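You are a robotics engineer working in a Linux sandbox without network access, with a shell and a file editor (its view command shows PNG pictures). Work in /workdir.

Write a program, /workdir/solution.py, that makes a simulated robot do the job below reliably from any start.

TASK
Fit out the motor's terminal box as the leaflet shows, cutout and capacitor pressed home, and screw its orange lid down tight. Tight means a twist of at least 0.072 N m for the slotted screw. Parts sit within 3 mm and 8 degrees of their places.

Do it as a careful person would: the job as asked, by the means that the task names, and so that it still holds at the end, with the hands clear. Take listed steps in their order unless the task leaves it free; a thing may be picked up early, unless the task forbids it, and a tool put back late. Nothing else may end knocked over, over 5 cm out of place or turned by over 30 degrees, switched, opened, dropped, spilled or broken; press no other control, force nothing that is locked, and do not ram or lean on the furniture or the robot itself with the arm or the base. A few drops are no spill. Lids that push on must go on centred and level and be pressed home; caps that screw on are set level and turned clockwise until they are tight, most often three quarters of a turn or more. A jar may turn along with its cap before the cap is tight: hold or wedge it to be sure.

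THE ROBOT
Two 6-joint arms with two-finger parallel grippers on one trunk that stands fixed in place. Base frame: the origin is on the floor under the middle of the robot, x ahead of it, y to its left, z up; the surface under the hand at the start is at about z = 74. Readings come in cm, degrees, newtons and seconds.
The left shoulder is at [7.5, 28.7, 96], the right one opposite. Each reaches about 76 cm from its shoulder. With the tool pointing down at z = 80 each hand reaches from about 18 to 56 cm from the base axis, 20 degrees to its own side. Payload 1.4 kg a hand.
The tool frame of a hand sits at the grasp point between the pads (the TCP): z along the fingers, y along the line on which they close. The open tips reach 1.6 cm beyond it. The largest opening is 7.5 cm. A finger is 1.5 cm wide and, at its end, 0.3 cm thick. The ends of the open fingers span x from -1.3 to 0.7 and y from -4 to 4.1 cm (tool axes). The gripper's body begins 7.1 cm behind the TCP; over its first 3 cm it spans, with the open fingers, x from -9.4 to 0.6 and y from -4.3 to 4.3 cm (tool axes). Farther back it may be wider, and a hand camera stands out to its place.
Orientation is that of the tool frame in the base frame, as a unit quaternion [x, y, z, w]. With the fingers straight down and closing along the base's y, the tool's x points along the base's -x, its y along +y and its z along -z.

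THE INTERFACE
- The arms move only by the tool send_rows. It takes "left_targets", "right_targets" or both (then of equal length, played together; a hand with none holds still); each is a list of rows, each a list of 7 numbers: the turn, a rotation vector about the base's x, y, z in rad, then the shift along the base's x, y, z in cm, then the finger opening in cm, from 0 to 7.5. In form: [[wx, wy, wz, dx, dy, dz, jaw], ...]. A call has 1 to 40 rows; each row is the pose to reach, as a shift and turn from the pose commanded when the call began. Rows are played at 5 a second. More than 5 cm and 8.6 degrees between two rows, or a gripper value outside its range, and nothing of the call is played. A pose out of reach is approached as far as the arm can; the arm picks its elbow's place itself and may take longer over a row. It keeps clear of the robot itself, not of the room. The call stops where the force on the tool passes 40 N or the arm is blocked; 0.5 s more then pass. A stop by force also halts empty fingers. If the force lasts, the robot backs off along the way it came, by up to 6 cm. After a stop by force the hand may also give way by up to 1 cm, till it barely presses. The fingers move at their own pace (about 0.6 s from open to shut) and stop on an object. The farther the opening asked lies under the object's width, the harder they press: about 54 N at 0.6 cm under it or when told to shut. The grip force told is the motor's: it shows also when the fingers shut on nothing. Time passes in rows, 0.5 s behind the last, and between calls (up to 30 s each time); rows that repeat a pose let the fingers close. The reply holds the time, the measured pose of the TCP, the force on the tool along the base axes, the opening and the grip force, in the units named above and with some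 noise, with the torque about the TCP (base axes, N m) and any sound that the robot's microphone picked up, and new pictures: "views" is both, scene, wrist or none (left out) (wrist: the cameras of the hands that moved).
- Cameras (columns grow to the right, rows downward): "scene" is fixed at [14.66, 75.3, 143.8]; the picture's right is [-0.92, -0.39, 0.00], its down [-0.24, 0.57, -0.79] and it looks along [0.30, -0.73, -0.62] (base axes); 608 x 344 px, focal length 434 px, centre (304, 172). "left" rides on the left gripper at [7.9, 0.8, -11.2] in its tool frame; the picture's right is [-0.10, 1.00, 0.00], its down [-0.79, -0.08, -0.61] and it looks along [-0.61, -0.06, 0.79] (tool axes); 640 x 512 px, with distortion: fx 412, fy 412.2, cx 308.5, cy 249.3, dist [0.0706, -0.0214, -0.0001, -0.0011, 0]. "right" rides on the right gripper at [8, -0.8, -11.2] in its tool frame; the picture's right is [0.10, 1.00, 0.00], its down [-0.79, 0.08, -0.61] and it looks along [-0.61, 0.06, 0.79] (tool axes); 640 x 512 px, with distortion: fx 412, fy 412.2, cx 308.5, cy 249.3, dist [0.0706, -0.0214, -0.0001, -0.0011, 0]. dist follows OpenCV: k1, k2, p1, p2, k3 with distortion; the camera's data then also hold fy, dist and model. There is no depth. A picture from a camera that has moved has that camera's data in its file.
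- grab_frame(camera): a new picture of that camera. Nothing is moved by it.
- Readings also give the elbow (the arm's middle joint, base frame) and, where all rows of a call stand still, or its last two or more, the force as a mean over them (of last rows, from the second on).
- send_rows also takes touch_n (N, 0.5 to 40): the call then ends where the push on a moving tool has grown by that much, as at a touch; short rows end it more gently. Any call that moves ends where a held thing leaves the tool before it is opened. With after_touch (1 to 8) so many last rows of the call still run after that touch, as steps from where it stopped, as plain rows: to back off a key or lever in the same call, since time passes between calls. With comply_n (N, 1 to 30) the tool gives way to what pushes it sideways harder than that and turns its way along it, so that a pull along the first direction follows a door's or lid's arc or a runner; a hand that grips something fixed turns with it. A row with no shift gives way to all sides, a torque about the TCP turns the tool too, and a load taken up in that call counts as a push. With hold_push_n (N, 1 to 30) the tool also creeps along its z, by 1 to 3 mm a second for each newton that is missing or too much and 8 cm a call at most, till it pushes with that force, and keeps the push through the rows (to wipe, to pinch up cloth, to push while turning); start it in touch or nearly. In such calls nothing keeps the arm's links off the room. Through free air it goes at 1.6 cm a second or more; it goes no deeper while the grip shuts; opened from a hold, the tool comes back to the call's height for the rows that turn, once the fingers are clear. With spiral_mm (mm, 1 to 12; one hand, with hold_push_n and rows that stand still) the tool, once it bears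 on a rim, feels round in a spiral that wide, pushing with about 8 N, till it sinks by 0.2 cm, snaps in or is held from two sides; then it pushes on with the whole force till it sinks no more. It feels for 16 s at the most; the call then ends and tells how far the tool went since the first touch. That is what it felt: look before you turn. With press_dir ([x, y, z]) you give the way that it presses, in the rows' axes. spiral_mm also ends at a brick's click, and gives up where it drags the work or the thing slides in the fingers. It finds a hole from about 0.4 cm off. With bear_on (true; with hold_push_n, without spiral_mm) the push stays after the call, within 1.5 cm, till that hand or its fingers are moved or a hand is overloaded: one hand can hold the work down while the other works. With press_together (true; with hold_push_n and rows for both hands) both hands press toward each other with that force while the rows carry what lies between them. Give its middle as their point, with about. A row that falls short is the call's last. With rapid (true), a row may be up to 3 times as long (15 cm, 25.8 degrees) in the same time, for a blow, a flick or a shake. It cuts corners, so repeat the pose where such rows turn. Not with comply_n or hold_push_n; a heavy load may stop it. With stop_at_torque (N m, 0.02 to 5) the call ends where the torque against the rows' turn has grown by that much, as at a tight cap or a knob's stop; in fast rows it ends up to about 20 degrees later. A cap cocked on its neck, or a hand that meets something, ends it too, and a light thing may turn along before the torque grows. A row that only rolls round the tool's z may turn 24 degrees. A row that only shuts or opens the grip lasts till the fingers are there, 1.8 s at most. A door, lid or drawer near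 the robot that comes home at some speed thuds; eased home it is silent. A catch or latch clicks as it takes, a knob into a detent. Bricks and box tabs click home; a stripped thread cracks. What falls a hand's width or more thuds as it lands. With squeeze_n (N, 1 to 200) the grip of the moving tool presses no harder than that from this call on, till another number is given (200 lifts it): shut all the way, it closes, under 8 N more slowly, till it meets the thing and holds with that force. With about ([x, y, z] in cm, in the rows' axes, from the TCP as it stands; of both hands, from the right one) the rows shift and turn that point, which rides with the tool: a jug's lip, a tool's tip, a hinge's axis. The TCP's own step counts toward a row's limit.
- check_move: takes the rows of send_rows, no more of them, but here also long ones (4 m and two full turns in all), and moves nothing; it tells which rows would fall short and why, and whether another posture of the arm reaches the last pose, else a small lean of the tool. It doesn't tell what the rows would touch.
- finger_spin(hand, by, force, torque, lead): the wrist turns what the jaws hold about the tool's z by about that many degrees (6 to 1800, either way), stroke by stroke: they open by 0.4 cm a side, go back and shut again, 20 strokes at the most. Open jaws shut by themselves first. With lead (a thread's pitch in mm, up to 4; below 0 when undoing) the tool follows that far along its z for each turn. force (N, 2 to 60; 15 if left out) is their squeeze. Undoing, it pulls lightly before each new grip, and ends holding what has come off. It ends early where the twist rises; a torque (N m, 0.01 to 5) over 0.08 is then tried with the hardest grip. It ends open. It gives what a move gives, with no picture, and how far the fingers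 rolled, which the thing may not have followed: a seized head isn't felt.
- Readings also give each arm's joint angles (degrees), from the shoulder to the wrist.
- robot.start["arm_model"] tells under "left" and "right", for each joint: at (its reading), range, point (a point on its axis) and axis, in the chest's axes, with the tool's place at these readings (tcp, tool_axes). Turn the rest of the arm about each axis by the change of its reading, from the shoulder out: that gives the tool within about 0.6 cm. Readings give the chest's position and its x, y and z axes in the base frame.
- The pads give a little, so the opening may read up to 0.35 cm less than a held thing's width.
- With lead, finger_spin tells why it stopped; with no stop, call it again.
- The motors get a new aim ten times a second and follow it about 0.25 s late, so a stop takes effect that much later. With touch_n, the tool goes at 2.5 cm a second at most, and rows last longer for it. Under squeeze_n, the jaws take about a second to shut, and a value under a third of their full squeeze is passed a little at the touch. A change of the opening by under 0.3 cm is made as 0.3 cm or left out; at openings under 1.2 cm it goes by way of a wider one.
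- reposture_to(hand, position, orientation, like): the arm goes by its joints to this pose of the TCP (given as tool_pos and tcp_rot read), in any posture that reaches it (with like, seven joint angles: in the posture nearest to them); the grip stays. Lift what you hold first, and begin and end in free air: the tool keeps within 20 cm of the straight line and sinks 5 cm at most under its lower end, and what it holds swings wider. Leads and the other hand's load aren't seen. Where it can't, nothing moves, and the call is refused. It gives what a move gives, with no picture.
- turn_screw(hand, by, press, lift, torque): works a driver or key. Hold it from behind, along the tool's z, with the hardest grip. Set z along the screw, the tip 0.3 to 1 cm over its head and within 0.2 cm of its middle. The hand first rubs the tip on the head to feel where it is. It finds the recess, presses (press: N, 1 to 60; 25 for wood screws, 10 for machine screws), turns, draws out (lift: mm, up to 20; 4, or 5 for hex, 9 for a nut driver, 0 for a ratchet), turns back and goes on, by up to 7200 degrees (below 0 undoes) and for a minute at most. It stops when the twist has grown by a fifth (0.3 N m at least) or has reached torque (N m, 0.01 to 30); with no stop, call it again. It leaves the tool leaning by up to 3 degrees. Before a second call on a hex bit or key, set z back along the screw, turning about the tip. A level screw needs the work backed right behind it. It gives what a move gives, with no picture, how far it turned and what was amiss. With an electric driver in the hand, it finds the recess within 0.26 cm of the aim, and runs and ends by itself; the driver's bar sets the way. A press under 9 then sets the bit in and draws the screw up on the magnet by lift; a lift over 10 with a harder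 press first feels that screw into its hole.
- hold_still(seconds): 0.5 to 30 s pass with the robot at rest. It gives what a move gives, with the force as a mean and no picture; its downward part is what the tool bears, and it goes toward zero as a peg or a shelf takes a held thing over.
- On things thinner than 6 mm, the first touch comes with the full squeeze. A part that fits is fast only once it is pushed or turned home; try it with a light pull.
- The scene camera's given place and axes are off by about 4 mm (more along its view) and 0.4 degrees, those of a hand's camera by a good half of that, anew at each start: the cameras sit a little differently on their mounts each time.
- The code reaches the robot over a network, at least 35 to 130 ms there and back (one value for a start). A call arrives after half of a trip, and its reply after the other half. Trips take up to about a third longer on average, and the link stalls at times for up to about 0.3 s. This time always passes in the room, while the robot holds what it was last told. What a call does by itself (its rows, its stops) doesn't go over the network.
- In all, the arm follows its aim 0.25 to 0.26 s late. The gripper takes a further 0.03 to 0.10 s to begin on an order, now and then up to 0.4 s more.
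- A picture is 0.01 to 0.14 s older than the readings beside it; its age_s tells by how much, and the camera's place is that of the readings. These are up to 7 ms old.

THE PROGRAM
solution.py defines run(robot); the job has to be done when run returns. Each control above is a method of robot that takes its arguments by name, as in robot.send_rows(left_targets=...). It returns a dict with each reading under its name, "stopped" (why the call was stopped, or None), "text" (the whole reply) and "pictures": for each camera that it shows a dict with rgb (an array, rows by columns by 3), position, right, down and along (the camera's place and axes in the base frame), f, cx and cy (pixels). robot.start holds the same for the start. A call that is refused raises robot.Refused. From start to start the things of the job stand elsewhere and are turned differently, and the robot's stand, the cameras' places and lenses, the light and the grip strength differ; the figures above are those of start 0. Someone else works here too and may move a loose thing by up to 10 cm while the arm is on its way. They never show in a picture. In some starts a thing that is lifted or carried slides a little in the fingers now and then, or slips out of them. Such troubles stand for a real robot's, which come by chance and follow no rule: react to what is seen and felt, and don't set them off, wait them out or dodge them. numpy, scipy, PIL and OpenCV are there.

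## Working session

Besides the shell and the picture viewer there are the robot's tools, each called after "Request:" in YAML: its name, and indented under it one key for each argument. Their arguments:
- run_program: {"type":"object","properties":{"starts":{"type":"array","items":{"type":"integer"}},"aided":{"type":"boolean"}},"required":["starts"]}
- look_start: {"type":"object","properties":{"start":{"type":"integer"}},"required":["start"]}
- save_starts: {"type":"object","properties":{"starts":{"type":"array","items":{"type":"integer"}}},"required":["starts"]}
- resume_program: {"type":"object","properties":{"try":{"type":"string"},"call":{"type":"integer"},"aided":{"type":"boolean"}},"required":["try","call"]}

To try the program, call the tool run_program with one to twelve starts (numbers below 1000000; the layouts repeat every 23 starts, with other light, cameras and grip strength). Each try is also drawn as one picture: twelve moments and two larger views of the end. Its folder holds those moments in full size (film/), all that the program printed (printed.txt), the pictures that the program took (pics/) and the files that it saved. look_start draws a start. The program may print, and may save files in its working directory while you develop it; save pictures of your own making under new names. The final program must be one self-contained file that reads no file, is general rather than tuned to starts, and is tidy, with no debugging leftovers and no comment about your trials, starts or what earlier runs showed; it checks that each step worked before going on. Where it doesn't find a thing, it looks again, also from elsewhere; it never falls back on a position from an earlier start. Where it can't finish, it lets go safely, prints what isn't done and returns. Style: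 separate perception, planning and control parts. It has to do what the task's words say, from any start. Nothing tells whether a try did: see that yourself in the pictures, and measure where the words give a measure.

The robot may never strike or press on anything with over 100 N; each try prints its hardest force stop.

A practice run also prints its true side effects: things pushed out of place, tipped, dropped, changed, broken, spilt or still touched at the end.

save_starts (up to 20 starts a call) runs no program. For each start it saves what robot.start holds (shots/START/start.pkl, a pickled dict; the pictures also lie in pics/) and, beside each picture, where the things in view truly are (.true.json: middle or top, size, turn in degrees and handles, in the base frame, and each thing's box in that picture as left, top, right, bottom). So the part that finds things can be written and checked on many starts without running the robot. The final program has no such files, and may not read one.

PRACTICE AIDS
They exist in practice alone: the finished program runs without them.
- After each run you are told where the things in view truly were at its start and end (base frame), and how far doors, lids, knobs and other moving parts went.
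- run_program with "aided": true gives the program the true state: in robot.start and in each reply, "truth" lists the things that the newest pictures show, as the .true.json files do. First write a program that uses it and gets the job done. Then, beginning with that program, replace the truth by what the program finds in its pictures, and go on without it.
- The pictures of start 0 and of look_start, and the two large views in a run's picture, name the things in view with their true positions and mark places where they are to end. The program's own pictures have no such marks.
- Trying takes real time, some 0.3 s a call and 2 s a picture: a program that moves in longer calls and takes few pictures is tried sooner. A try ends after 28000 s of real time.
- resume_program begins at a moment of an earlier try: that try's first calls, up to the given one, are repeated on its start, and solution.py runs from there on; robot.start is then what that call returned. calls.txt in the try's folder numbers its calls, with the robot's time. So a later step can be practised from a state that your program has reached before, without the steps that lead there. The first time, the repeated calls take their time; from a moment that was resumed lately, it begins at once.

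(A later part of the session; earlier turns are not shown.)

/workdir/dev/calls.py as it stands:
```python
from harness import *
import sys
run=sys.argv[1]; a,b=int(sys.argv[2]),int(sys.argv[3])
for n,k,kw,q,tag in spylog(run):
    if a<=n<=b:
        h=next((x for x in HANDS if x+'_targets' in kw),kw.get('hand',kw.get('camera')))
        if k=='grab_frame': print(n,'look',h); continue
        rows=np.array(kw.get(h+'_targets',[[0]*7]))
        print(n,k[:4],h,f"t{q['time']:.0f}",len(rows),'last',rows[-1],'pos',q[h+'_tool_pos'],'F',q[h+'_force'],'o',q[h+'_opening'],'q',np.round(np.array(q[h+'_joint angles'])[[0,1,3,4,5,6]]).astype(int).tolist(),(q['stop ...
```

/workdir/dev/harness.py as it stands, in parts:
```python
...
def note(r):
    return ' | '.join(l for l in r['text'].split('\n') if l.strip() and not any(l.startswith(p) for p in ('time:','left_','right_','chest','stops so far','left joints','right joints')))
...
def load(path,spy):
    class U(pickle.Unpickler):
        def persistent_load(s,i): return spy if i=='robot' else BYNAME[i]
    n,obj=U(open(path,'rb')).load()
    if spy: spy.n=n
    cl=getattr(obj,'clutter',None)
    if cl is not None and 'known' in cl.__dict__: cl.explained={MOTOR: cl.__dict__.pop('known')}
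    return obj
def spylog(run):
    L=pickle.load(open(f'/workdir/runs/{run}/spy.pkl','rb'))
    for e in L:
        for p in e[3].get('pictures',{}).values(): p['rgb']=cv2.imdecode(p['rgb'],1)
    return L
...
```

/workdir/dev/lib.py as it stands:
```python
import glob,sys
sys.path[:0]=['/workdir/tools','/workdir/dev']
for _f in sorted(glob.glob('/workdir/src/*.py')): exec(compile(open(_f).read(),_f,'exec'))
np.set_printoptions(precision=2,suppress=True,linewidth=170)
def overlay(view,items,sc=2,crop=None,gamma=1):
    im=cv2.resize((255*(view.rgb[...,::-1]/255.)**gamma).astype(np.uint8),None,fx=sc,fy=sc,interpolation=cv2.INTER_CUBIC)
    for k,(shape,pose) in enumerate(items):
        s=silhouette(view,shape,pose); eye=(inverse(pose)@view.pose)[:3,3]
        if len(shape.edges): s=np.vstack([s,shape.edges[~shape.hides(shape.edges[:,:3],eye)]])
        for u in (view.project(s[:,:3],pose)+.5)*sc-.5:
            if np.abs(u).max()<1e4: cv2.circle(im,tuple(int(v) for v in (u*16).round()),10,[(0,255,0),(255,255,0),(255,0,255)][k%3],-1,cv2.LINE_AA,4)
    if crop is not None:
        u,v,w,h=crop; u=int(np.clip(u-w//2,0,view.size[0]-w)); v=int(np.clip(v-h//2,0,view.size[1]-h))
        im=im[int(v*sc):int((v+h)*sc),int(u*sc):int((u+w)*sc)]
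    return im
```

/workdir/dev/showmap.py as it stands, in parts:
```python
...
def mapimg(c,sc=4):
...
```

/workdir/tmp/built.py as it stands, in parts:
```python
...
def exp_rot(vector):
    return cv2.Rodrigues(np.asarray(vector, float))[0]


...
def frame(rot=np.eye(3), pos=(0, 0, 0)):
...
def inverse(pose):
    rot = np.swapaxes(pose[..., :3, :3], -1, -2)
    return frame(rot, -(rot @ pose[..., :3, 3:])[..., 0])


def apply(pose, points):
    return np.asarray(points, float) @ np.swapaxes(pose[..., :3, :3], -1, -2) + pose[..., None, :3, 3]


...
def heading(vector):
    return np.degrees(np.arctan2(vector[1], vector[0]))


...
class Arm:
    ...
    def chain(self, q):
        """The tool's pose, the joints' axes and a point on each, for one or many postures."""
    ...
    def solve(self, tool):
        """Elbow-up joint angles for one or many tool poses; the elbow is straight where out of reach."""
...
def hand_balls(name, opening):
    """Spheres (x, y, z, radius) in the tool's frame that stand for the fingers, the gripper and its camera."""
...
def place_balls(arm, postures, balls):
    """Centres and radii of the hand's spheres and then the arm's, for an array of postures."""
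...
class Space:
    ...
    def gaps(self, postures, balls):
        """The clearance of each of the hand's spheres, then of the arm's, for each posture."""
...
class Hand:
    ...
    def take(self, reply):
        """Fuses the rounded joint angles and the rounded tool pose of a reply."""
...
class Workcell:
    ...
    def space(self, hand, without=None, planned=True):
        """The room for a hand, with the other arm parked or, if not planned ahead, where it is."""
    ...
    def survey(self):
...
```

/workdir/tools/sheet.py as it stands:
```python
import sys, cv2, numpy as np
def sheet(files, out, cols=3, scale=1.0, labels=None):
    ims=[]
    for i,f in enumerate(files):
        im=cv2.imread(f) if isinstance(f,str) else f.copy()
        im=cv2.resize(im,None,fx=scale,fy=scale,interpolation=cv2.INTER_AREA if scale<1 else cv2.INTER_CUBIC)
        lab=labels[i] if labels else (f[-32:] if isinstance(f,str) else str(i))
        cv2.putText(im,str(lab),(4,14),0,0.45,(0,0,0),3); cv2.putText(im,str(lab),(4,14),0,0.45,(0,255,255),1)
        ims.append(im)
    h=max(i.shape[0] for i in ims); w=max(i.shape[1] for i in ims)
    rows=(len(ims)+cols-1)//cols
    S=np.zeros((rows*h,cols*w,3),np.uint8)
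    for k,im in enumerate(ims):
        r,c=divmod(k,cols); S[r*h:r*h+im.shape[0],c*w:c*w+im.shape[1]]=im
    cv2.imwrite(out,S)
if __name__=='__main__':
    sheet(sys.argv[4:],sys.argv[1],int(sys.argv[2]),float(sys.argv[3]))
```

```bash
cd /workdir/dev; cat showmap.py; ls ../runs/063_start27 | grep -v jpg; ls ../runs/063_start27/film; cat ../runs/063_start27/printed.txt | cut -c1-300 | head -30
```

```text
from harness import *
from sheet import sheet
def mapimg(c,sc=4):
    K=c.clutter; H=(K.field==0).sum(2); im=np.zeros(H.shape+(3,),np.uint8); im[K.top]=(90,110,130); im[K.bare>0]=(150,190,210)
    im[H>0]=cv2.applyColorMap((H*9).astype(np.uint8),cv2.COLORMAP_JET)[H>0]; im[K.known]=im[K.known]//2+60
    im=cv2.resize(im[::-1,::-1],None,fx=sc,fy=sc,interpolation=cv2.INTER_NEAREST); n=len(H)
    px=lambda p:(int((n-.5-(p[1]-K.cells[0,0,1]))*sc),int((n-.5-(p[0]-K.cells[0,0,0]))*sc))
    for t in getattr(c,'truth',[]):
        r=cv2.boxPoints(((0,0),tuple(t['size'][:2]),t['yaw']))+t['centre'][:2]; cv2.polylines(im,[np.array([px(p) for p in r])],True,(255,255,255) if any(k in t['name'] for k in('leaflet','driver','motor')) else (0,0,0),1)
    for b in ARM_BASE.values(): cv2.circle(im,px(b),5,(0,255,0),-1)
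    return im
if __name__=='__main__': sheet([mapimg(surveyed(s)) for s in eval(sys.argv[1])],'tmp/a.png',3)
calls.txt
film
film.png
log.txt
pics
printed.txt
records.pkl
s1.ck
s2.ck
s3.ck
s4.ck
s5.ck
s6.ck
s7.ck
s8.ck
solution.py
spy.pkl
survey.ck
00_0s.png
01_23s.png
02_70s.png
03_98s.png
04_127s.png
05_201s.png
06_256s.png
07_362s.png
08_452s.png
09_561s.png
10_780s.png
11_858s.png
Traceback (most recent call last):
  File "numpy/random/_generator.pyx", line 1098, in numpy.random._generator.Generator.uniform
  File "numpy/random/_common.pyx", line 635, in numpy.random._common.cont
  File "numpy/random/_common.pyx", line 433, in numpy.random._common.check_constraint
ValueError: high - low < 0

0:127 1:183 2:290 3:384 4:439 5:513 6:561 7:610 8:707 cpu 94
2 ['93:stopped in row 13 (left hand): the force on ', '472:the screw is not in its place']
```

```bash
cd /workdir/dev; cat > t8.py <<'EOF'
from showmap import *
c=load('/workdir/runs/063_start27/survey.ck',None)
print([(t['name'],t['centre'],t['size'],t['yaw']) for t in c.truth if 'leaf' in t['name']][:1], c.clutter.leaflet[:3,3], heading(c.clutter.leaflet[:3,0]))
a=mapimg(c); b=cv2.imread('/workdir/runs/063_start27/film/05_201s.png'); d=cv2.imread('/workdir/runs/063_start27/film/00_0s.png')
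print(b.shape)
cv2.imwrite('/workdir/tmp/m.png',a)
EOF
python t8.py; python ../tools/sheet.py ../tmp/a.png 3 1 ../tmp/m.png ../runs/063_start27/film/05_201s.png ../runs/063_start27/93_trouble.jpg
```

```text
[('leaflet', [80.4, -4.3, 87.3], [42.0, 19.3, 26.5], -69.0)] [71.66 -7.19 74.  ] 20.82722467671801
(400, 640, 3)
```

View /workdir/tmp/a.png

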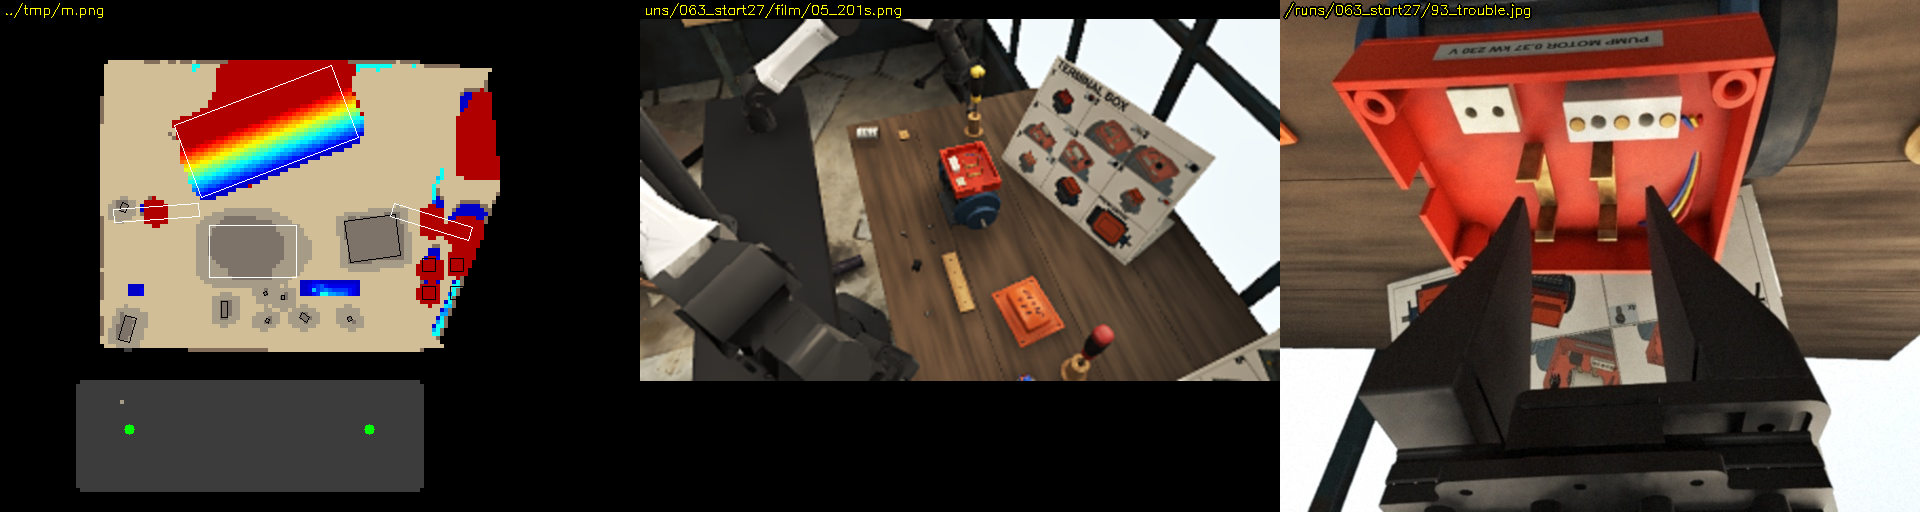

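```bash
cd /workdir/dev; python calls.py 063_start27 66 86 | grep -v look | cut -c1-170; python - <<'EOF'
from harness import *
L=spylog('063_start27')
for n,k,kw,q,tag in L:
    if n in (89,92):
        print(np.array(kw['left_targets'])[:14]); print(note(q), q['left_elbow'])
EOF
```

```text
66 send left t154 17 last [-0.47 -0.07  0.02  0.2   2.51  0.18  5.  ] pos [35.18, 4.3, 79.43] F [0.2, -0.1, 1.2] o 4.99 q [43, 32, 108, 28, 82, -47]  
68 send left t155 2 last [ 0.   -0.   -0.    0.1  -0.11 -1.79  5.  ] pos [35.42, 4.07, 77.8] F [-0.4, -0.3, -0.2] o 4.99 q [43, 34, 108, 25, 82, -47]  
69 send left t156 1 last [-0.    0.01  0.   -0.09  0.07 -0.2   5.  ] pos [35.37, 4.11, 77.69] F [-0.7, 0.3, 0.0] o 4.99 q [43, 34, 108, 24, 82, -47]  
70 send left t157 2 last [ 0.   0.  -0.  -0.   0.  -0.8  5. ] pos [35.37, 4.1, 76.88] F [0.0, 0.1, 1.4] o 4.99 q [43, 35, 109, 23, 82, -47]  
71 send left t159 1 last [0. 0. 0. 0. 0. 0. 0.] pos [35.28, 4.23, 76.78] F [-0.9, 0.6, 0.8] o 3.68 q [42, 35, 109, 23, 82, -47]  {'squeeze_n': 200}
72 send left t160 2 last [-0.    0.    0.   -0.02  0.06  2.58  0.  ] pos [34.99, 4.44, 78.87] F [-1.9, 1.8, -0.5] o 3.68 q [42, 32, 108, 27, 82, -47]  
73 send left t161 2 last [0. 0. 0. 0. 0. 0. 0.] pos [35.0, 4.45, 78.86] F [-0.5, -0.3, -0.9] o 3.68 q [42, 32, 108, 27, 82, -47]  
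75 send left t166 20 last [-0.11  0.13  1.47 11.03 -4.45 14.81  0.  ] pos [45.95, -0.04, 93.56] F [-4.1, 3.9, -2.0] o 3.68 q [35, 52, 39, 74, 93, 30]  
76 send left t168 4 last [ 0.02  0.01  0.09  0.97  0.69 -1.12  0.  ] pos [47.71, 0.06, 92.72] F [-4.5, 3.1, -1.6] o 3.68 q [34, 56, 34, 74, 94, 34]  
78 send left t169 2 last [ 0.    0.    0.    0.39  0.03 -0.94  0.  ] pos [47.55, 0.46, 91.44] F [-0.2, -0.5, 1.0] o 3.68 q [34, 57, 35, 75, 94, 34]  
80 send left t172 10 last [-0.02  0.01 -0.01  0.13  0.17 -0.37  0.  ] pos [47.55, 0.65, 91.12] F [6.0, -3.5, 1.1] o 3.68 q [34, 56, 36, 74, 93, 33]  
82 send left t175 13 last [-0.   -0.    0.    0.33 -0.18 -1.3   0.  ] pos [47.9, 0.49, 89.77] F [1.9, -2.3, -0.2] o 3.68 q [33, 58, 37, 72, 93, 33]  
84 send left t176 3 last [-0.   -0.   -0.    0.01 -0.   -0.55  0.  ] pos [47.86, 0.54, 89.58] F [2.1, -1.8, 1.4] o 3.68 q [33, 57, 39, 70, 93, 33]  
85 send left t177 2 last [ 0.02  0.02  0.   -0.2   0.22 -1.11  0.  ] pos [47.82, 0.58, 89.42] F [-4.1, 1.9, 1.7] o 3.68 q [33, 56, 40, 70, 93, 33]  
86 send left t178 2 last [ 0.02  0.02  0.   -0.22  0.24 -1.1   0.  ] pos [47.83, 0.56, 89.36] F [1.7, -2.5, 7.8] o 3.68 q [33, 56, 41, 69, 93, 33]  
[[-0.   -0.   -0.   -0.12 -0.05  0.94  4.3 ]
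 [-0.   -0.   -0.   -0.13 -0.04  1.74  4.3 ]
 [-0.   -0.   -0.   -0.14 -0.03  2.54  4.3 ]
 [-0.    0.   -0.   -0.15 -0.02  3.34  4.3 ]]
 [26.4, 16.49, 109.81]
[[-0.07 -0.08  0.01  1.75 -1.23  1.08  7.5 ]
 [-0.13 -0.16  0.01  3.45 -2.41  2.41  7.5 ]
 [-0.2  -0.24  0.02  5.09 -3.53  3.98  7.5 ]
 [-0.24 -0.27  0.05  6.56 -3.2   4.91  7.5 ]
 [-0.28 -0.31  0.07  8.   -2.8   5.91  7.5 ]
 [-0.32 -0.34  0.1   9.41 -2.14  6.83  7.5 ]
 [-0.36 -0.38  0.13 10.79 -1.41  7.8   7.5 ]
 [-0.39 -0.41  0.15 12.09 -0.66  8.79  7.5 ]
 [-0.43 -0.44  0.18 13.36  0.15  9.82  7.5 ]
 [-0.47 -0.48  0.2  14.56  1.02 10.88  7.5 ]
 [-0.5  -0.51  0.22 15.72  1.96 11.99  7.5 ]
 [-0.53 -0.54  0.24 16.8   3.03 13.04  7.5 ]
 [-0.56 -0.58  0.25 17.82  4.16 14.13  7.5 ]
 [-0.59 -0.6   0.27 18.75  5.43 15.13  7.5 ]]
stopped in row 13 (left hand): the force on the tool passed its limit at 40 N (the readings are from after the stop); the commanded pose is now the measured one [28.11, 21.91, 111.21]
```

```bash
cd /workdir/dev; cat > cmdtrack.py <<'EOF'
from harness import *
def track(run):
    L=spylog(run); cmd={}; out=[]
    for n,k,kw,q,tag in L:
        if k=='grab_frame': continue
        h=next((x for x in HANDS if x+'_targets' in kw),kw.get('hand'))
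        act=frame(Rotation.from_quat(q[h+'_tcp_rot']).as_matrix(),q[h+'_tool_pos'])
        if not cmd:
            o='left' if h=='right' else 'right'
            cmd[o]=frame(Rotation.from_quat(q[o+'_tcp_rot']).as_matrix(),q[o+'_tool_pos'])
            r=np.array(kw[h+'_targets'][-1]); cmd[h]=None
        if k=='reposture_to': cmd[h]=frame(Rotation.from_quat(kw['orientation']).as_matrix(),kw['position']); continue
        rows=np.array(kw[h+'_targets'])
        if cmd[h] is None: cmd[h]=act; continue
        P=np.array([frame(exp_rot(r[:3])@cmd[h][:3,:3],cmd[h][:3,3]+r[3:6]) for r in rows]); cmd[h]=P[-1]
        out.append((n,h,P,act,q))
    return out
if __name__=='__main__':
    for n,h,P,act,q in track(sys.argv[1]):
        if int(sys.argv[2])<=n<=int(sys.argv[3]):
            A=Arm(h); print(n,P[-1][:3,3],act[:3,3]-P[-1][:3,3],np.degrees(A.solve(P[-1])).round(1),np.degrees(A.solve(act)-A.solve(P[-1])).round(1),'min elbow',np.degrees(A.solve(P)[:,2].min()).round())
EOF
python cmdtrack.py 063_start27 72 95
```

```text
72 [35.24  4.07 79.1 ] [-0.25  0.37 -0.23] [-42.5  32.8 106.5  28.4  -8.9 -47. ] [-0.1 -0.6  1.7 -1.3  0.6  0.2] min elbow 107.0
73 [35.24  4.07 79.1 ] [-0.24  0.38 -0.24] [-42.5  32.8 106.5  28.4  -8.9 -47. ] [-0.1 -0.6  1.7 -1.3  0.6  0.2] min elbow 107.0
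75 [46.27 -0.38 93.91] [-0.32  0.34 -0.35] [-35.2  54.   34.6  76.    2.   29.8] [-0.1 -1.9  4.2 -1.9  0.6 -0. ] min elbow 35.0
76 [47.25  0.31 92.79] [ 0.46 -0.25 -0.07] [-34.2  56.6  32.1  77.    3.9  33.9] [-0.1 -0.9  2.  -2.6  0.6 -0. ] min elbow 32.0
78 [47.64  0.34 91.85] [-0.09  0.12 -0.41] [-34.   57.3  33.   75.6   3.8  33.8] [-0.1 -0.3  1.5 -0.8  0.5  0. ] min elbow 33.0
80 [47.77  0.51 91.48] [-0.22  0.14 -0.36] [-33.3  56.7  35.   74.    2.3  32.9] [-0.2 -0.5  1.6 -0.6  0.6  0.2] min elbow 33.0
82 [48.09  0.32 90.18] [-0.19  0.17 -0.41] [-33.3  57.4  36.7  71.6   2.3  32.9] [-0.1  0.   0.8 -0.1  0.6  0. ] min elbow 30.0
84 [48.1   0.32 89.63] [-0.24  0.22 -0.05] [-33.3  57.   38.7  70.    2.3  32.9] [-0.1 -0.2  0.4  0.5  0.5 -0. ] min elbow 37.0
85 [47.9   0.54 88.52] [-0.08  0.04  0.9 ] [-33.3  58.   39.3  69.9   2.5  32.9] [-0.1 -1.6  1.1 -0.3  0.4  0.2] min elbow 39.0
86 [47.67  0.78 87.41] [ 0.16 -0.22  1.95] [-33.3  59.   39.8  69.9   2.8  32.9] [-0.1 -2.7  0.8 -0.5  0.   0.2] min elbow 40.0
87 [47.88  0.33 89.37] [-0.17  0.2   0.1 ] [-33.3  56.6  39.9  69.5   2.1  32.9] [-0.1 -0.7  1.  -0.1  0.7  0.2] min elbow 40.0
88 [47.88  0.33 89.37] [-0.16  0.18  0.13] [-33.3  56.6  39.9  69.5   2.1  32.9] [-0.1 -0.7  1.1 -0.1  0.6  0.2] min elbow 40.0
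89 [47.73  0.3  92.71] [ 2.91 -1.86  1.36] [-33.4  60.9  24.   81.1   2.1  33. ] [ -0.1  -2.5   3.3 -10.1   0.6   0. ] min elbow 24.0
90 [47.73  0.3  92.71] [ 2.88 -1.68  0.78] [-33.4  60.9  24.   81.1   2.1  33. ] [  0.   -2.6   4.7 -10.8   0.6   0.1] min elbow 24.0
92 [ 70.79  23.29 107.22] [ -7.58 -19.51  -6.7 ] [  2.3  51.5  35.   32.1 -21.4  53.2] [-22.4   3.2  -3.6  14.1  14.  -12.6] min elbow 25.0
94 [63.21 32.65 96.91] [-0.   -0.19  0.05] [ 13.4  51.5  44.2  59.7 -23.4  89. ] [-0.2 -0.2  0.3 -0.2  0.2 -0.1] min elbow 32.0
95 [60.11 35.76 83.17] [ 0.06 -0.03 -0.1 ] [ 18.3  65.   47.8  63.  -27.7 101.7] [-0.1  0.2 -0.2 -0.1  0.3 -0.3] min elbow 45.0
```

```bash
cd /workdir/dev; cat > t8.py <<'EOF'
from cmdtrack import *
R=[]
for run in sorted(os.listdir('/workdir/runs')):
    if run[:3] in ('063','060') and os.path.exists(f'/workdir/runs/{run}/spy.pkl'):
        for n,h,P,act,q in track(run)[3:]:
            if q['stopped']: continue
            A=Arm(h); c=np.degrees(A.solve(P[-1])); d=np.degrees(A.solve(act))-c
            R.append((run,n,c,d,np.linalg.norm((act-P[-1])[:2,3]),np.linalg.norm(q[h+'_force'])))
E=np.array([r[2][2] for r in R]); D=np.array([r[4] for r in R]); F=np.array([r[5] for r in R])
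for lo in range(14,50,2):
    m=(E>=lo)&(E<lo+2)
    if m.any(): print(lo,m.sum(),'xy dev',np.percentile(D[m],[50,90,100]),'F',np.percentile(F[m],[50,90,100]))
for r in R:
    if r[4]>1.2: print(r[0],r[1],r[2].round(),r[3].round(1),round(r[4],1))
EOF
python t8.py | cut -c1-150 | head -70
```

```text
16 3 xy dev [0.08 0.2  0.23] F [1.42 3.   3.4 ]
20 3 xy dev [0.36 0.38 0.39] F [2.61 3.43 3.64]
22 3 xy dev [0.24 0.29 0.3 ] F [1.58 2.48 2.71]
24 3 xy dev [3.34 3.43 3.45] F [ 2.63 11.99 14.33]
26 1 xy dev [0.49 0.49 0.49] F [1.6 1.6 1.6]
28 5 xy dev [0.26 0.44 0.45] F [2.35 5.6  6.46]
30 22 xy dev [0.17 0.42 0.44] F [2.46 5.96 7.65]
32 24 xy dev [0.15 0.39 0.53] F [2.08 6.41 8.15]
34 33 xy dev [0.13 0.4  0.54] F [4.57 7.61 9.43]
36 53 xy dev [0.17 0.28 0.37] F [2.45 6.86 9.64]
38 68 xy dev [0.2  0.42 0.49] F [2.09 6.43 8.37]
40 83 xy dev [0.17 0.33 0.57] F [2.43 6.58 8.2 ]
42 130 xy dev [0.19 0.32 0.77] F [2.14 6.24 8.32]
44 209 xy dev [0.16 0.33 1.42] F [ 1.92  6.3  10.92]
46 231 xy dev [0.15 0.38 1.  ] F [1.87 6.28 8.79]
48 261 xy dev [0.17 0.37 1.  ] F [ 1.91  6.54 13.57]
060_start1 90 [-35.  57.  46.  66. -19. -50.] [ 0.  -2.1 -1.2 -1.4 -1.2  0.1] 1.4
060_start1 145 [ 32.  32.  88.  39. -13. -32.] [-0.1 -2.1 -1.3 -1.9 -0.5  0.2] 1.7
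060_start1 146 [ 32.  33.  88.  40. -13. -32.] [-0.  -2.9 -2.  -2.7 -0.9  0.1] 2.6
060_start1 147 [ 32.  34.  89.  41. -13. -32.] [-0.1 -3.7 -2.6 -3.8 -1.1 -0. ] 3.5
060_start1 148 [ 32.  35.  90.  42. -12. -32.] [ 0.  -4.8 -2.7 -5.  -1.4  0. ] 4.4
060_start1 149 [ 32.  36.  90.  43. -12. -32.] [-0.  -5.5 -3.7 -5.6 -1.7 -0.1] 5.3
060_start1 163 [29. 49. 61. 61. -1. -2.] [ 0.  -4.1 -2.   0.   0.1  0. ] 1.4
060_start1 164 [29. 49. 62. 61. -1. -2.] [-0.  -4.9 -2.6  0.1  0.2  0.1] 1.8
060_start1 165 [29. 50. 63. 61. -1. -2.] [-0.1 -6.1 -2.6 -0.4  0.2 -0.1] 2.3
060_start1 166 [29. 51. 63. 61. -1. -2.] [ 0.  -7.  -3.  -0.4  0.1 -0.2] 2.7
060_start1 167 [29. 52. 64. 61. -1. -2.] [ 0.1 -7.5 -4.1  0.   0.1 -0.2] 3.2
060_start1 168 [29. 53. 64. 61. -1. -2.] [ 0.  -8.1 -4.5  0.   0.2 -0.2] 3.6
060_start1 236 [28. 49. 55. 60. 18. 47.] [-0.1 -3.  -0.3 -2.1  1.  -0. ] 1.3
060_start1 237 [28. 50. 56. 60. 17. 47.] [ 0.  -3.5 -1.7 -2.2  1.3 -0.2] 2.0
060_start1 238 [28. 51. 57. 61. 17. 47.] [-0.1 -4.4 -2.3 -2.8  1.8 -0.1] 2.7
060_start1 239 [28. 52. 57. 62. 16. 47.] [ 0.1 -5.4 -2.9 -3.6  2.1 -0.2] 3.5
060_start1 240 [28. 53. 58. 62. 16. 47.] [-0.1 -6.3 -3.5 -4.1  2.7  0. ] 4.3
060_start1 241 [28. 54. 59. 63. 16. 47.] [-0.  -7.1 -4.4 -4.6  3.2 -0. ] 5.1
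060_start1 242 [28. 55. 59. 64. 15. 47.] [ 0.1 -7.9 -4.9 -5.2  3.4 -0.2] 5.8
060_start10 115 [-41.  52.  56.  57.  15.  39.] [-0.1 -2.4 -1.5 -1.3  0.4  0.1] 1.5
060_start10 116 [-41.  53.  56.  58.  15.  39.] [-0.1 -3.6 -1.9 -2.4  0.8  0.1] 2.4
060_start10 117 [-41.  54.  57.  59.  14.  39.] [-0.2 -4.6 -2.4 -3.4  1.3  0.4] 3.3
060_start10 118 [-41.  55.  57.  60.  14.  39.] [-0.2 -5.4 -3.4 -3.9  1.4  0.2] 4.2
060_start10 119 [-41.  56.  58.  61.  14.  39.] [-0.2 -6.4 -3.9 -4.8  1.7  0.1] 5.1
060_start10 177 [-31.  49.  59.  51. -14. -24.] [-0.1 -2.6 -1.3 -3.2 -0.7  0. ] 2.2
060_start10 178 [-31.  50.  60.  53. -13. -24.] [-0.1 -3.6 -2.1 -4.5 -1.1  0. ] 3.2
060_start10 179 [-31.  51.  60.  54. -13. -24.] [-0.1 -4.5 -2.9 -5.5 -1.4  0.1] 4.2
060_start10 180 [-31.  52.  61.  55. -13. -24.] [ 0.1 -5.6 -3.5 -6.8 -2.1 -0.1] 5.3
060_start10 181 [-31.  53.  62.  57. -12. -24.] [-0.1 -6.6 -4.3 -7.9 -2.5  0. ] 6.4
060_start10 182 [-31.  54.  63.  58. -12. -24.] [-0.1 -7.4 -5.4 -8.8 -2.8 -0.1] 7.5
060_start10 217 [ 30.  40.  79.  42. -11. -30.] [ 0.1 -2.  -1.6 -2.  -0.6  0.2] 2.0
060_start10 218 [ 30.  41.  79.  43. -11. -30.] [ 0.1 -2.9 -2.5 -3.1 -0.9  0.4] 3.1
060_start16 125 [  2.  15. 112.  48.  -9. -44.] [-0.  -2.5 -2.5  0.6  0.4 -0. ] 1.6
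060_start16 126 [  2.  16. 112.  48.  -9. -44.] [ 0.  -3.4 -2.6  0.2  0.5 -0.1] 1.9
060_start16 127 [  2.  16. 113.  48.  -9. -44.] [-0.1 -3.9 -2.9  0.   0.7  0. ] 2.3
060_start16 168 [ 5. 29. 92. 57.  4. 42.] [-0.1 -4.  -2.7  1.6 -1.6  0.1] 1.3
060_start16 169 [ 5. 30. 92. 57.  4. 42.] [-0.  -4.4 -3.5  2.2 -1.9  0. ] 1.6
060_start16 170 [ 5. 31. 93. 57.  4. 42.] [-0.  -5.3 -3.6  2.1 -2.2  0. ] 1.9
060_start16 171 [ 5. 31. 93. 56.  5. 42.] [ 0.  -6.  -4.   2.4 -2.5  0.1] 2.2
060_start16 172 [ 5. 32. 94. 56.  5. 42.] [-0.1 -6.7 -4.2  2.5 -2.8  0.1] 2.4
060_start16 173 [ 5. 33. 94. 56.  5. 42.] [ 0.1 -7.  -4.8  3.  -3.2  0. ] 2.6
060_start16 174 [ 5. 33. 95. 55.  5. 42.] [-0.  -7.5 -5.1  3.1 -3.5  0.1] 2.9
060_start16 175 [ 5. 34. 95. 55.  6. 42.] [-0.  -8.4 -5.2  3.  -3.7  0.1] 3.3
060_start16 189 [ 5. 29. 92. 57.  4. 43.] [ 0.1 -4.3 -2.5  1.5 -1.7  0. ] 1.3
060_start16 190 [ 5. 30. 92. 57.  4. 43.] [ 0.1 -4.8 -3.2  1.9 -2.   0. ] 1.6
060_start16 191 [ 5. 31. 93. 57.  4. 43.] [ 0.1 -5.4 -3.8  2.3 -2.2  0.2] 1.9
060_start16 192 [ 5. 31. 93. 56.  5. 43.] [ 0.1 -6.2 -4.   2.4 -2.5  0.2] 2.2
060_start16 193 [ 5. 32. 94. 56.  5. 43.] [ 0.1 -7.  -4.   2.5 -2.8  0.2] 2.3
060_start16 194 [ 5. 33. 94. 56.  5. 43.] [ 0.1 -7.2 -4.7  2.9 -3.2  0. ] 2.6
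060_start16 195 [ 5. 34. 95. 55.  6. 43.] [ 0.1 -7.7 -5.1  3.1 -3.5 -0. ] 2.9
060_start16 196 [ 5. 34. 95. 55.  6. 43.] [ 0.  -8.4 -5.5  3.3 -3.7  0.1] 3.3
060_start16 210 [ 5. 29. 92. 57.  4. 42.] [-0.  -4.  -2.9  1.7 -1.7  0.1] 1.4
060_start16 211 [ 5. 30. 93. 57.  4. 42.] [ 0.  -4.7 -3.4  1.9 -1.9  0. ] 1.7
060_start16 212 [ 5. 31. 93. 56.  4. 42.] [ 0.1 -5.4 -3.8  2.1 -2.3 -0. ] 2.0
```

```bash
cd /workdir/dev; cut -c1-220 ../runs/063_start26/log.txt | grep -v " aim \|bear\| hold " | sed -n 4,60p; python calls.py 063_start26 160 166 | cut -c1-200
```

```text
[67 t=147] ===== fit the terminal block
[70 t=172] PLAN terminal block [40.32 15.92] rest 0 score 0.88 left stop [32.44 -8.05] lean -40 cost 15.1  true ([40.5, 16.2, 74.7], 0, -112.0)
 again [ 0.13 -0.21 -0.16  0.14]
picked terminal block left w3.8 lean -40/-40 cost 15.1 [ 0.1 -0.   1.3] [ 0.18 -0.    1.32] 3.7
[87 t=198] put down [33.01 -8.49]
[93 t=212] PLAN terminal block [33.14 -8.26] rest 0 score 1.00 left final lean -5 cost 5.2  true ([32.9, -8.1, 74.7], 0, -150.0)
 again [ 0.03 -0.03  0.37  0.15]
picked terminal block left w3.8 lean -5/-5 cost 5.2 [ 0.1 -0.   1.3] [ 0.24 -0.    1.48] 3.7
  grip change [-0. -1. -0.] [ 0.14 -0.    0.18] goal
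[125 t=250] seated [-0.13 -0.78  0.01  0.03 -0.05  0.01] [(-3.0, 2.3, -1.5, 0, 0.0)]
CHECKPOINT s1 call 125 t=249.6
[125 t=250] ===== fit the thermal cutout
[129 t=259] LOST thermal cutout [30.51 29.65] ([34.6, 34.9, 74.8], 37, -141.0)
[131 t=262] stock [('utout', [34.0, 35.0])]
[133 t=265] PLAN thermal cutout [34.41 35.24] rest 0 score 0.71 left final lean -5 cost 5.2  true ([34.6, 34.9, 74.8], 37, -141.0)
 again None
[136 t=272] TROUBLE the thermal cutout is no longer where it was
Trying again: the thermal cutout is no longer where it was.
[140 t=278] PLAN thermal cutout [34.09 34.94] rest 0 score 0.71 left final lean -5 cost 5.2  true ([34.6, 34.9, 74.8], 37, -141.0)
 again None
[143 t=286] TROUBLE the thermal cutout is no longer where it was
Trying again: the thermal cutout is no longer where it was.
[154 t=307] PLAN thermal cutout [34.53 34.99] rest 3 score 0.71 left stop [34.44  5.95] lean 0 cost 33.4  true ([34.6, 34.9, 74.8], 37, -141.0)
 again [ 0.6   0.31 -0.16 -0.47]
picked thermal cutout left w2.0 lean 0/0 cost 33.4 [ 0.   -0.    1.25] [ 0.14 -0.03  1.39] 1.9
  [164 t=353.6] the left forearm leant on something, up to 14 N | stopped in row 5 (left hand): the arm was blocked; the commanded pose is now the measured one
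[165 t=354] TROUBLE stopped in row 5 (left hand): the arm was blocked; the commanded pose is now the measured one
Trying again: stopped in row 5 (left hand): the arm was blocked; the commanded pose is now the measured one.
[175 t=372] put down [30.62 39.72]
[177 t=374] PLAN thermal cutout [29.22 38.74] rest 1 score 1.00 left stop [30.44 39.95] lean 5 cost 21.1  true ([29.7, 39.0, 74.8], 90, -60.0)
 again [ 0.   -0.02 -0.08 -0.07]
picked thermal cutout left w2.0 lean 5/5 cost 21.1 [ 0.   -0.    1.29] [0.12 0.   1.33] 1.91
[193 t=415] put down [30.56 40.06]
[195 t=417] PLAN thermal cutout [30.59 39.85] rest 1 score 1.00 left stop [30.44 51.95] lean 40 cost 16.2  true ([30.8, 39.7, 74.8], 90, 179.0)
 again [-0.    0.21  0.03  0.08]
picked thermal cutout left w2.0 lean 40/-50 cost 16.2 [ 0.18 -0.    1.36] [-0.25 -0.03  1.7 ] 1.9
[214 t=463] put down [30.58 51.97]
[217 t=470] PLAN thermal cutout [30.38 52.22] rest 0 score 1.00 left final lean -5 cost 5.2  true ([30.9, 51.9, 74.9], 0, 60.0)
 again [-0.86 -0.26 -0.04 -0.03]
picked thermal cutout left w1.6 lean -5/-5 cost 5.2 [ 0.01 -0.    1.15] [ 0.03 -0.01  1.12] 1.51
  grip change [-0. -0.  0.] [ 0.02 -0.01 -0.03] goal
[247 t=507] seated [ 0.6  -2.78  0.18 -0.02 -0.04  0.09] [(-3.0, -2.7, -1.0, 0, -1.0)]
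  [260 t=522.6] heard: snap
[262 t=526] pressed True
CHECKPOINT s2 call 262 t=525.8
[262 t=526] ===== fit the capacitor
[277 t=569] PLAN capacitor [65.41 15.33] rest 0 score 0.98 left stop [40.44 37.95] lean -45 cost 7.4 ASKEW tilt 2 yaw -28 o 5.5 true ([65.7, 15.1, 75.5], 0, -35.0)
 again [0.06 0.03 0.01 0.02]
picked capacitor left w2.9 lean -45/-45 cost 7.4 [-0.14  0.11  1.07] [-0.2  -0.    1.05] 2.86
[294 t=597] put down [41.   38.11]
[296 t=602] PLAN capacitor [40.73 37.7 ] rest 0 score 1.00 left final lean -15 cost 6.6  true ([41.1, 37.5, 75.5], 3, 29.0)
 again [-0.19 -0.28  0.09  0.1 ]
picked capacitor left w2.9 lean -15/-15 cost 6.6 [ 0.19 -0.    0.95] [ 0.19 -0.01  0.94] 2.86
  grip change [ 0. -0. -0.] [ 0.   -0.01 -0.01] goal
[319 t=631] seated [ 0.6  -1.14 -0.91 -0.03 -0.03  0.06] [(0.8, 0.0, -0.4, 6, -1.0)]
  [333 t=645.7] heard: snap
[335 t=649] pressed True
160 send left t346 2 last [-0.   -0.01  0.    0.11 -0.06  2.64  0.  ] pos [34.16, 35.07, 78.68] F [3.1, 0.4, -1.7] o 1.9 q [-4, 25, 122, 34, 89, -51]  
161 send left t347 2 last [0. 0. 0. 0. 0. 0. 0.] pos [34.18, 35.09, 78.66] F [0.0, 0.5, -1.7] o 1.9 q [-4, 25, 122, 34, 89, -51]  
162 look left
163 send left t352 20 last [ -0.03   0.44   1.6   -1.53 -24.06   2.54   0.  ] pos [32.74, 11.29, 81.57] F [-0.9, 0.5, -0.5] o 1.9 q [18, 32, 110, 45, 69, 62]  
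164 send left t354 6 last [ 0.01  0.12  0.3   2.46 -4.29 -2.96  0.  ] pos [35.45, 7.0, 78.78] F [0.7, 0.7, -0.1] o 1.9 q [21, 40, 105, 40, 65, 84] stopped in row 5 (left hand):  
165 repo left t354 1 last [0 0 0 0 0 0 0] pos [35.46, 7.02, 78.77] F [0.0, 0.4, -1.4] o 1.9 q [21, 40, 105, 40, 65, 84]  
166 send left t356 4 last [-0.    0.    0.    0.    0.02  2.99  0.  ] pos [35.28, 7.09, 81.56] F [-0.1, -0.4, -1.6] o 1.9 q [21, 37, 104, 45, 65, 84]  
```

```bash
cd /workdir/dev; cat > t8.py <<'EOF'
from harness import *
c=load('/workdir/runs/063_start26/s1.ck',None); L={e[0]:e for e in spylog('063_start26')}
h=c.hands['left']
for n in (163,164,166):
    h.take(L[n][3]); q=h.posture; sp=c.space(h); balls=hand_balls('left',1.9)
    g=sp.gaps(q[None],balls)[0]; cen,rad=place_balls(h.arm,q[None],balls)
    print(n,np.degrees(q).round(),g[len(balls):],g[:len(balls)].min())
    for k in (0,1,2): print('   ',cen[0,len(balls)+k],apply(inverse(c.box),cen[0,len(balls)+k][None])[0])
    print('  wrist',apply(inverse(c.box),h.arm.chain(q)[2][4][None]))
print(c.box[:3,3],[(t['name'],t['centre'],t['size']) for t in c.truth])
EOF
python t8.py; ls ../runs/063_start26/film; grep -n "leant" ../runs/0*/log.txt ../runs/0*/printed.txt | cut -c1-200 | head -20
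```

```text
163 [-18.  32. 109.  45. -20.  58.] [3.35 4.   4.   4.   4.   4.   4.   4.   4.  ] 1.0663946830963607
    [43.25 17.31 94.94] [-7.2  -2.59  6.34]
    [ 39.82  18.43 102.82] [-10.63  -1.46  14.22]
    [ 36.04  19.65 105.94] [-14.4   -0.22  17.34]
  wrist [[-11.45  -1.19   6.86]]
164 [-21.  41. 105.  39. -24.  80.] [-0.18  4.    4.    4.    4.    4.    4.    4.    4.  ] -0.09541102898953158
    [44.74 14.53 91.68] [-5.73 -5.38  3.08]
    [41.09 15.93 99.42] [-9.37 -3.96 10.82]
    [ 37.57  17.28 102.77] [-12.89  -2.6   14.17]
  wrist [[-9.91 -3.75  3.43]]
166 [-21.  37. 104.  44. -24.  80.] [2.53 4.   4.   4.   4.   4.   4.   4.   4.  ] 0.06733896815318663
    [44.69 14.59 94.4 ] [-5.78 -5.33  5.8 ]
    [ 41.1   15.96 102.18] [-9.36 -3.94 13.58]
    [ 37.33  17.4  105.2 ] [-13.13  -2.48  16.6 ]
  wrist [[-9.96 -3.71  6.2 ]]
[50.44 19.95 88.6 ] [('open pump motor', [50.5, 19.1, 81.3], [21.8, 13.0, 14.6]), ('open pump motor', [50.5, 19.1, 81.3], [21.8, 13.0, 14.6])]
00_0s.png
01_40s.png
02_88s.png
03_147s.png
04_230s.png
05_342s.png
06_512s.png
07_704s.png
08_921s.png
09_1133s.png
10_1327s.png
11_1515s.png
../runs/063_start26/log.txt:36:  [164 t=353.6] the left forearm leant on something, up to 14 N | stopped in row 5 (left hand): the arm was blocked; the commanded pose is now the measured one
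```

```bash
cd /workdir/dev; cut -c1-190 ../runs/063_start28/log.txt | grep -v " aim \|bear\| hold " | sed -n 4,90p
```

```text
[69 t=144] ===== fit the terminal block
[71 t=163] PLAN terminal block [ 35.19 -17.44] rest 0 score 0.99 right final lean -5 cost 5.3  true ([35.5, -17.3, 74.7], 0, -159.0)
 again [ 0.24  0.23 -0.09  0.07]
picked terminal block right w3.8 lean -5/-5 cost 5.3 [ 0.1 -0.   1.3] [0.14 0.01 1.49] 3.71
  grip change [ 0. -1. -0.] [0.04 0.01 0.19] goal
[107 t=213] seated [ 0.47  0.09 -0.72  0.06  0.06  0.02] [(-3.0, 2.1, -1.5, 0, 0.0)]
CHECKPOINT s1 call 107 t=213.3
[107 t=213] ===== fit the thermal cutout
[112 t=224] LOST thermal cutout [ 56.47 -13.01] ([49.1, -12.2, 74.9], 180, -67.0)
[114 t=226] stock [('utout', [49.0, -12.0])]
[116 t=230] PLAN thermal cutout [ 48.66 -12.15] rest 3 score 0.67 right stop [ 37.52 -44.63] lean -5 cost 36.3  true ([49.1, -12.2, 74.9], 180, -67.0)
 again [ 0.2   0.1   0.08 -0.12]
picked thermal cutout right w2.0 lean -5/-5 cost 36.3 [ 0.02 -0.    1.25] [-0.1   0.    1.29] 1.91
[134 t=283] put down [ 37.65 -44.56]
[136 t=287] PLAN thermal cutout [ 37.5  -44.82] rest 3 score 1.00 right stop [ 33.52 -18.63] lean 0 cost 36.0  true ([38.1, -44.4, 74.9], 180, -120.0)
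 again [-0.81  0.07  0.25 -0.3 ]
picked thermal cutout right w2.0 lean 0/0 cost 36.0 [ 0.   -0.    1.25] [-0.11 -0.    1.42] 1.91
[153 t=341] put down [ 33.52 -18.53]
[155 t=343] PLAN thermal cutout [ 33.32 -18.55] rest 3 score 1.00 right stop [ 37.52 -44.63] lean 0 cost 36.0  true []
 again [-0.07  0.14  0.02 -0.17]
picked thermal cutout right w2.0 lean 0/0 cost 36.0 [ 0.   -0.    1.25] [-0.14 -0.    1.12] 1.91
[172 t=396] put down [ 37.45 -44.6 ]
[174 t=398] PLAN thermal cutout [ 37.36 -44.75] rest 3 score 1.00 right stop [ 33.52 -18.63] lean 0 cost 36.0  true []
 again [-0.54 -0.02  0.19 -0.26]
picked thermal cutout right w2.0 lean 0/0 cost 36.0 [ 0.   -0.    1.25] [-0.05 -0.    1.38] 1.91
[192 t=450] put down [ 33.3  -18.33]
[194 t=453] PLAN thermal cutout [ 33.18 -18.34] rest 3 score 1.00 right stop [ 37.52 -44.63] lean 0 cost 36.0  true []
 again [ 0.52  0.09  0.11 -0.15]
picked thermal cutout right w2.0 lean 0/0 cost 36.0 [ 0.   -0.    1.25] [0.16 0.   1.33] 1.91
[212 t=506] put down [ 37.54 -44.67]
[212 t=506] TROUBLE the thermal cutout does not get any nearer to its place
Trying again: the thermal cutout does not get any nearer to its place.
[216 t=510] PLAN thermal cutout [ 37.44 -44.73] rest 3 score 1.00 right stop [ 33.52 -18.63] lean 0 cost 36.0  true ([38.0, -44.4, 74.9], 180, -119.0)
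 again [-0.59  0.03  0.16 -0.3 ]
picked thermal cutout right w2.0 lean 0/0 cost 36.0 [ 0.   -0.    1.25] [-0.1 -0.   1.6] 1.91
  [225 t=554.0] heard: thud | stopped in row 20 (right hand): the held thing left the tool; the commanded pose is now the measured one
[226 t=555] TROUBLE stopped in row 20 (right hand): the held thing left the tool; the commanded pose is now the measured one
Trying again: stopped in row 20 (right hand): the held thing left the tool; the commanded pose is now the measured one.
[230 t=562] stock [('utout', [57.0, -6.0])]
[232 t=565] PLAN thermal cutout [56.7  -5.61] rest 1 score 0.94 right stop [ 33.52 -18.63] lean -25 cost 22.9  true ([56.9, -5.9, 74.8], 90, 100.0)
 again [-0.   -0.13 -0.31  0.09]
picked thermal cutout right w2.0 lean -25/-25 cost 22.9 [ 0.19 -0.    1.26] [-0.01  0.01  1.13] 1.91
[251 t=608] put down [ 33.44 -18.48]
[253 t=611] PLAN thermal cutout [ 33.28 -18.26] rest 1 score 1.00 right stop [ 27.52 -52.63] lean 40 cost 16.3  true ([33.8, -18.9, 74.8], 90, -180.0)
 again [ 0.   -0.23  0.06 -0.08]
picked thermal cutout right w2.0 lean 40/-50 cost 16.3 [ 0.18 -0.    1.36] [0.04 0.01 1.4 ] 1.91
[271 t=652] put down [ 27.6  -52.95]
[274 t=659] PLAN thermal cutout [ 27.51 -53.01] rest 0 score 1.00 right final lean -5 cost 5.3  true ([28.0, -52.9, 75.0], 0, -29.0)
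 again [-1.44 -0.33 -0.06  0.46]
picked thermal cutout right w1.6 lean -5/-5 cost 5.3 [ 0.01 -0.    1.15] [ 0.04 -0.01  1.36] 1.51
  grip change [ 0. -0. -0.] [ 0.03 -0.01  0.21] goal
[309 t=704] seated [ 0.61  1.74 -0.91  0.02 -0.    0.17] [(-3.0, -2.7, -1.0, 0, -180.0)]
  [323 t=718.9] heard: snap
[325 t=722] pressed True
CHECKPOINT s2 call 325 t=721.6
[325 t=722] ===== fit the capacitor
[328 t=729] PLAN capacitor [ 65.15 -21.37] rest 0 score 1.12 right stop [ 37.52 -44.63] lean -45 cost 19.9  true ([65.8, -21.7, 75.5], 0, -45.0)
 again [-0.53 -0.07 -0.56 -0.05]
picked capacitor right w2.9 lean -45/-45 cost 19.9 [-0.53 -0.    1.13] [-0.34  0.02  1.29] 2.84
[348 t=771] put down [ 37.48 -44.06]
[350 t=773] PLAN capacitor [ 37.6  -43.46] rest 0 score 1.00 right final lean -5 cost 8.5  true ([38.2, -43.3, 75.5], 2, 60.0)
 again [-0.16 -0.2   0.34  0.18]
picked capacitor right w2.9 lean -5/-5 cost 8.5 [-0.2  -0.    1.05] [-0.05  0.01  1.08] 2.87
  grip change [-0. -0. -0.] [0.15 0.01 0.03] goal
[374 t=805] seated [-0.23 -0.48  1.02 -0.03 -0.34  0.01] [(0.8, -0.3, -0.4, 0, 1.0)]
[376 t=810] seated [-0.38 -0.11  1.05 -0.03 -0.35  0.01] [(0.8, -0.3, -0.4, 0, 1.0)]
[378 t=814] seated [-0.23  0.81  1.   -0.03 -0.35  0.03] [(0.8, -0.3, -0.4, 0, 1.0)]
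[380 t=819] seated [-0.49  0.43  0.87 -0.06 -0.34  0.05] [(0.8, -0.3, -0.4, 0, 1.0)]
[380 t=819] TROUBLE the capacitor is not in its place
Trying again: the capacitor is not in its place.
[386 t=831] stock []
[388 t=834] stock []
[391 t=842] stock []
[428 t=906] stock []
[466 t=974] stock [('citor', [26.0, -84.0])]
[473 t=992] LOST capacitor [ 26.19 -83.99] ([50.2, -29.4, 88.2], 0, -134.0)
[473 t=992] TROUBLE no capacitor was found
```

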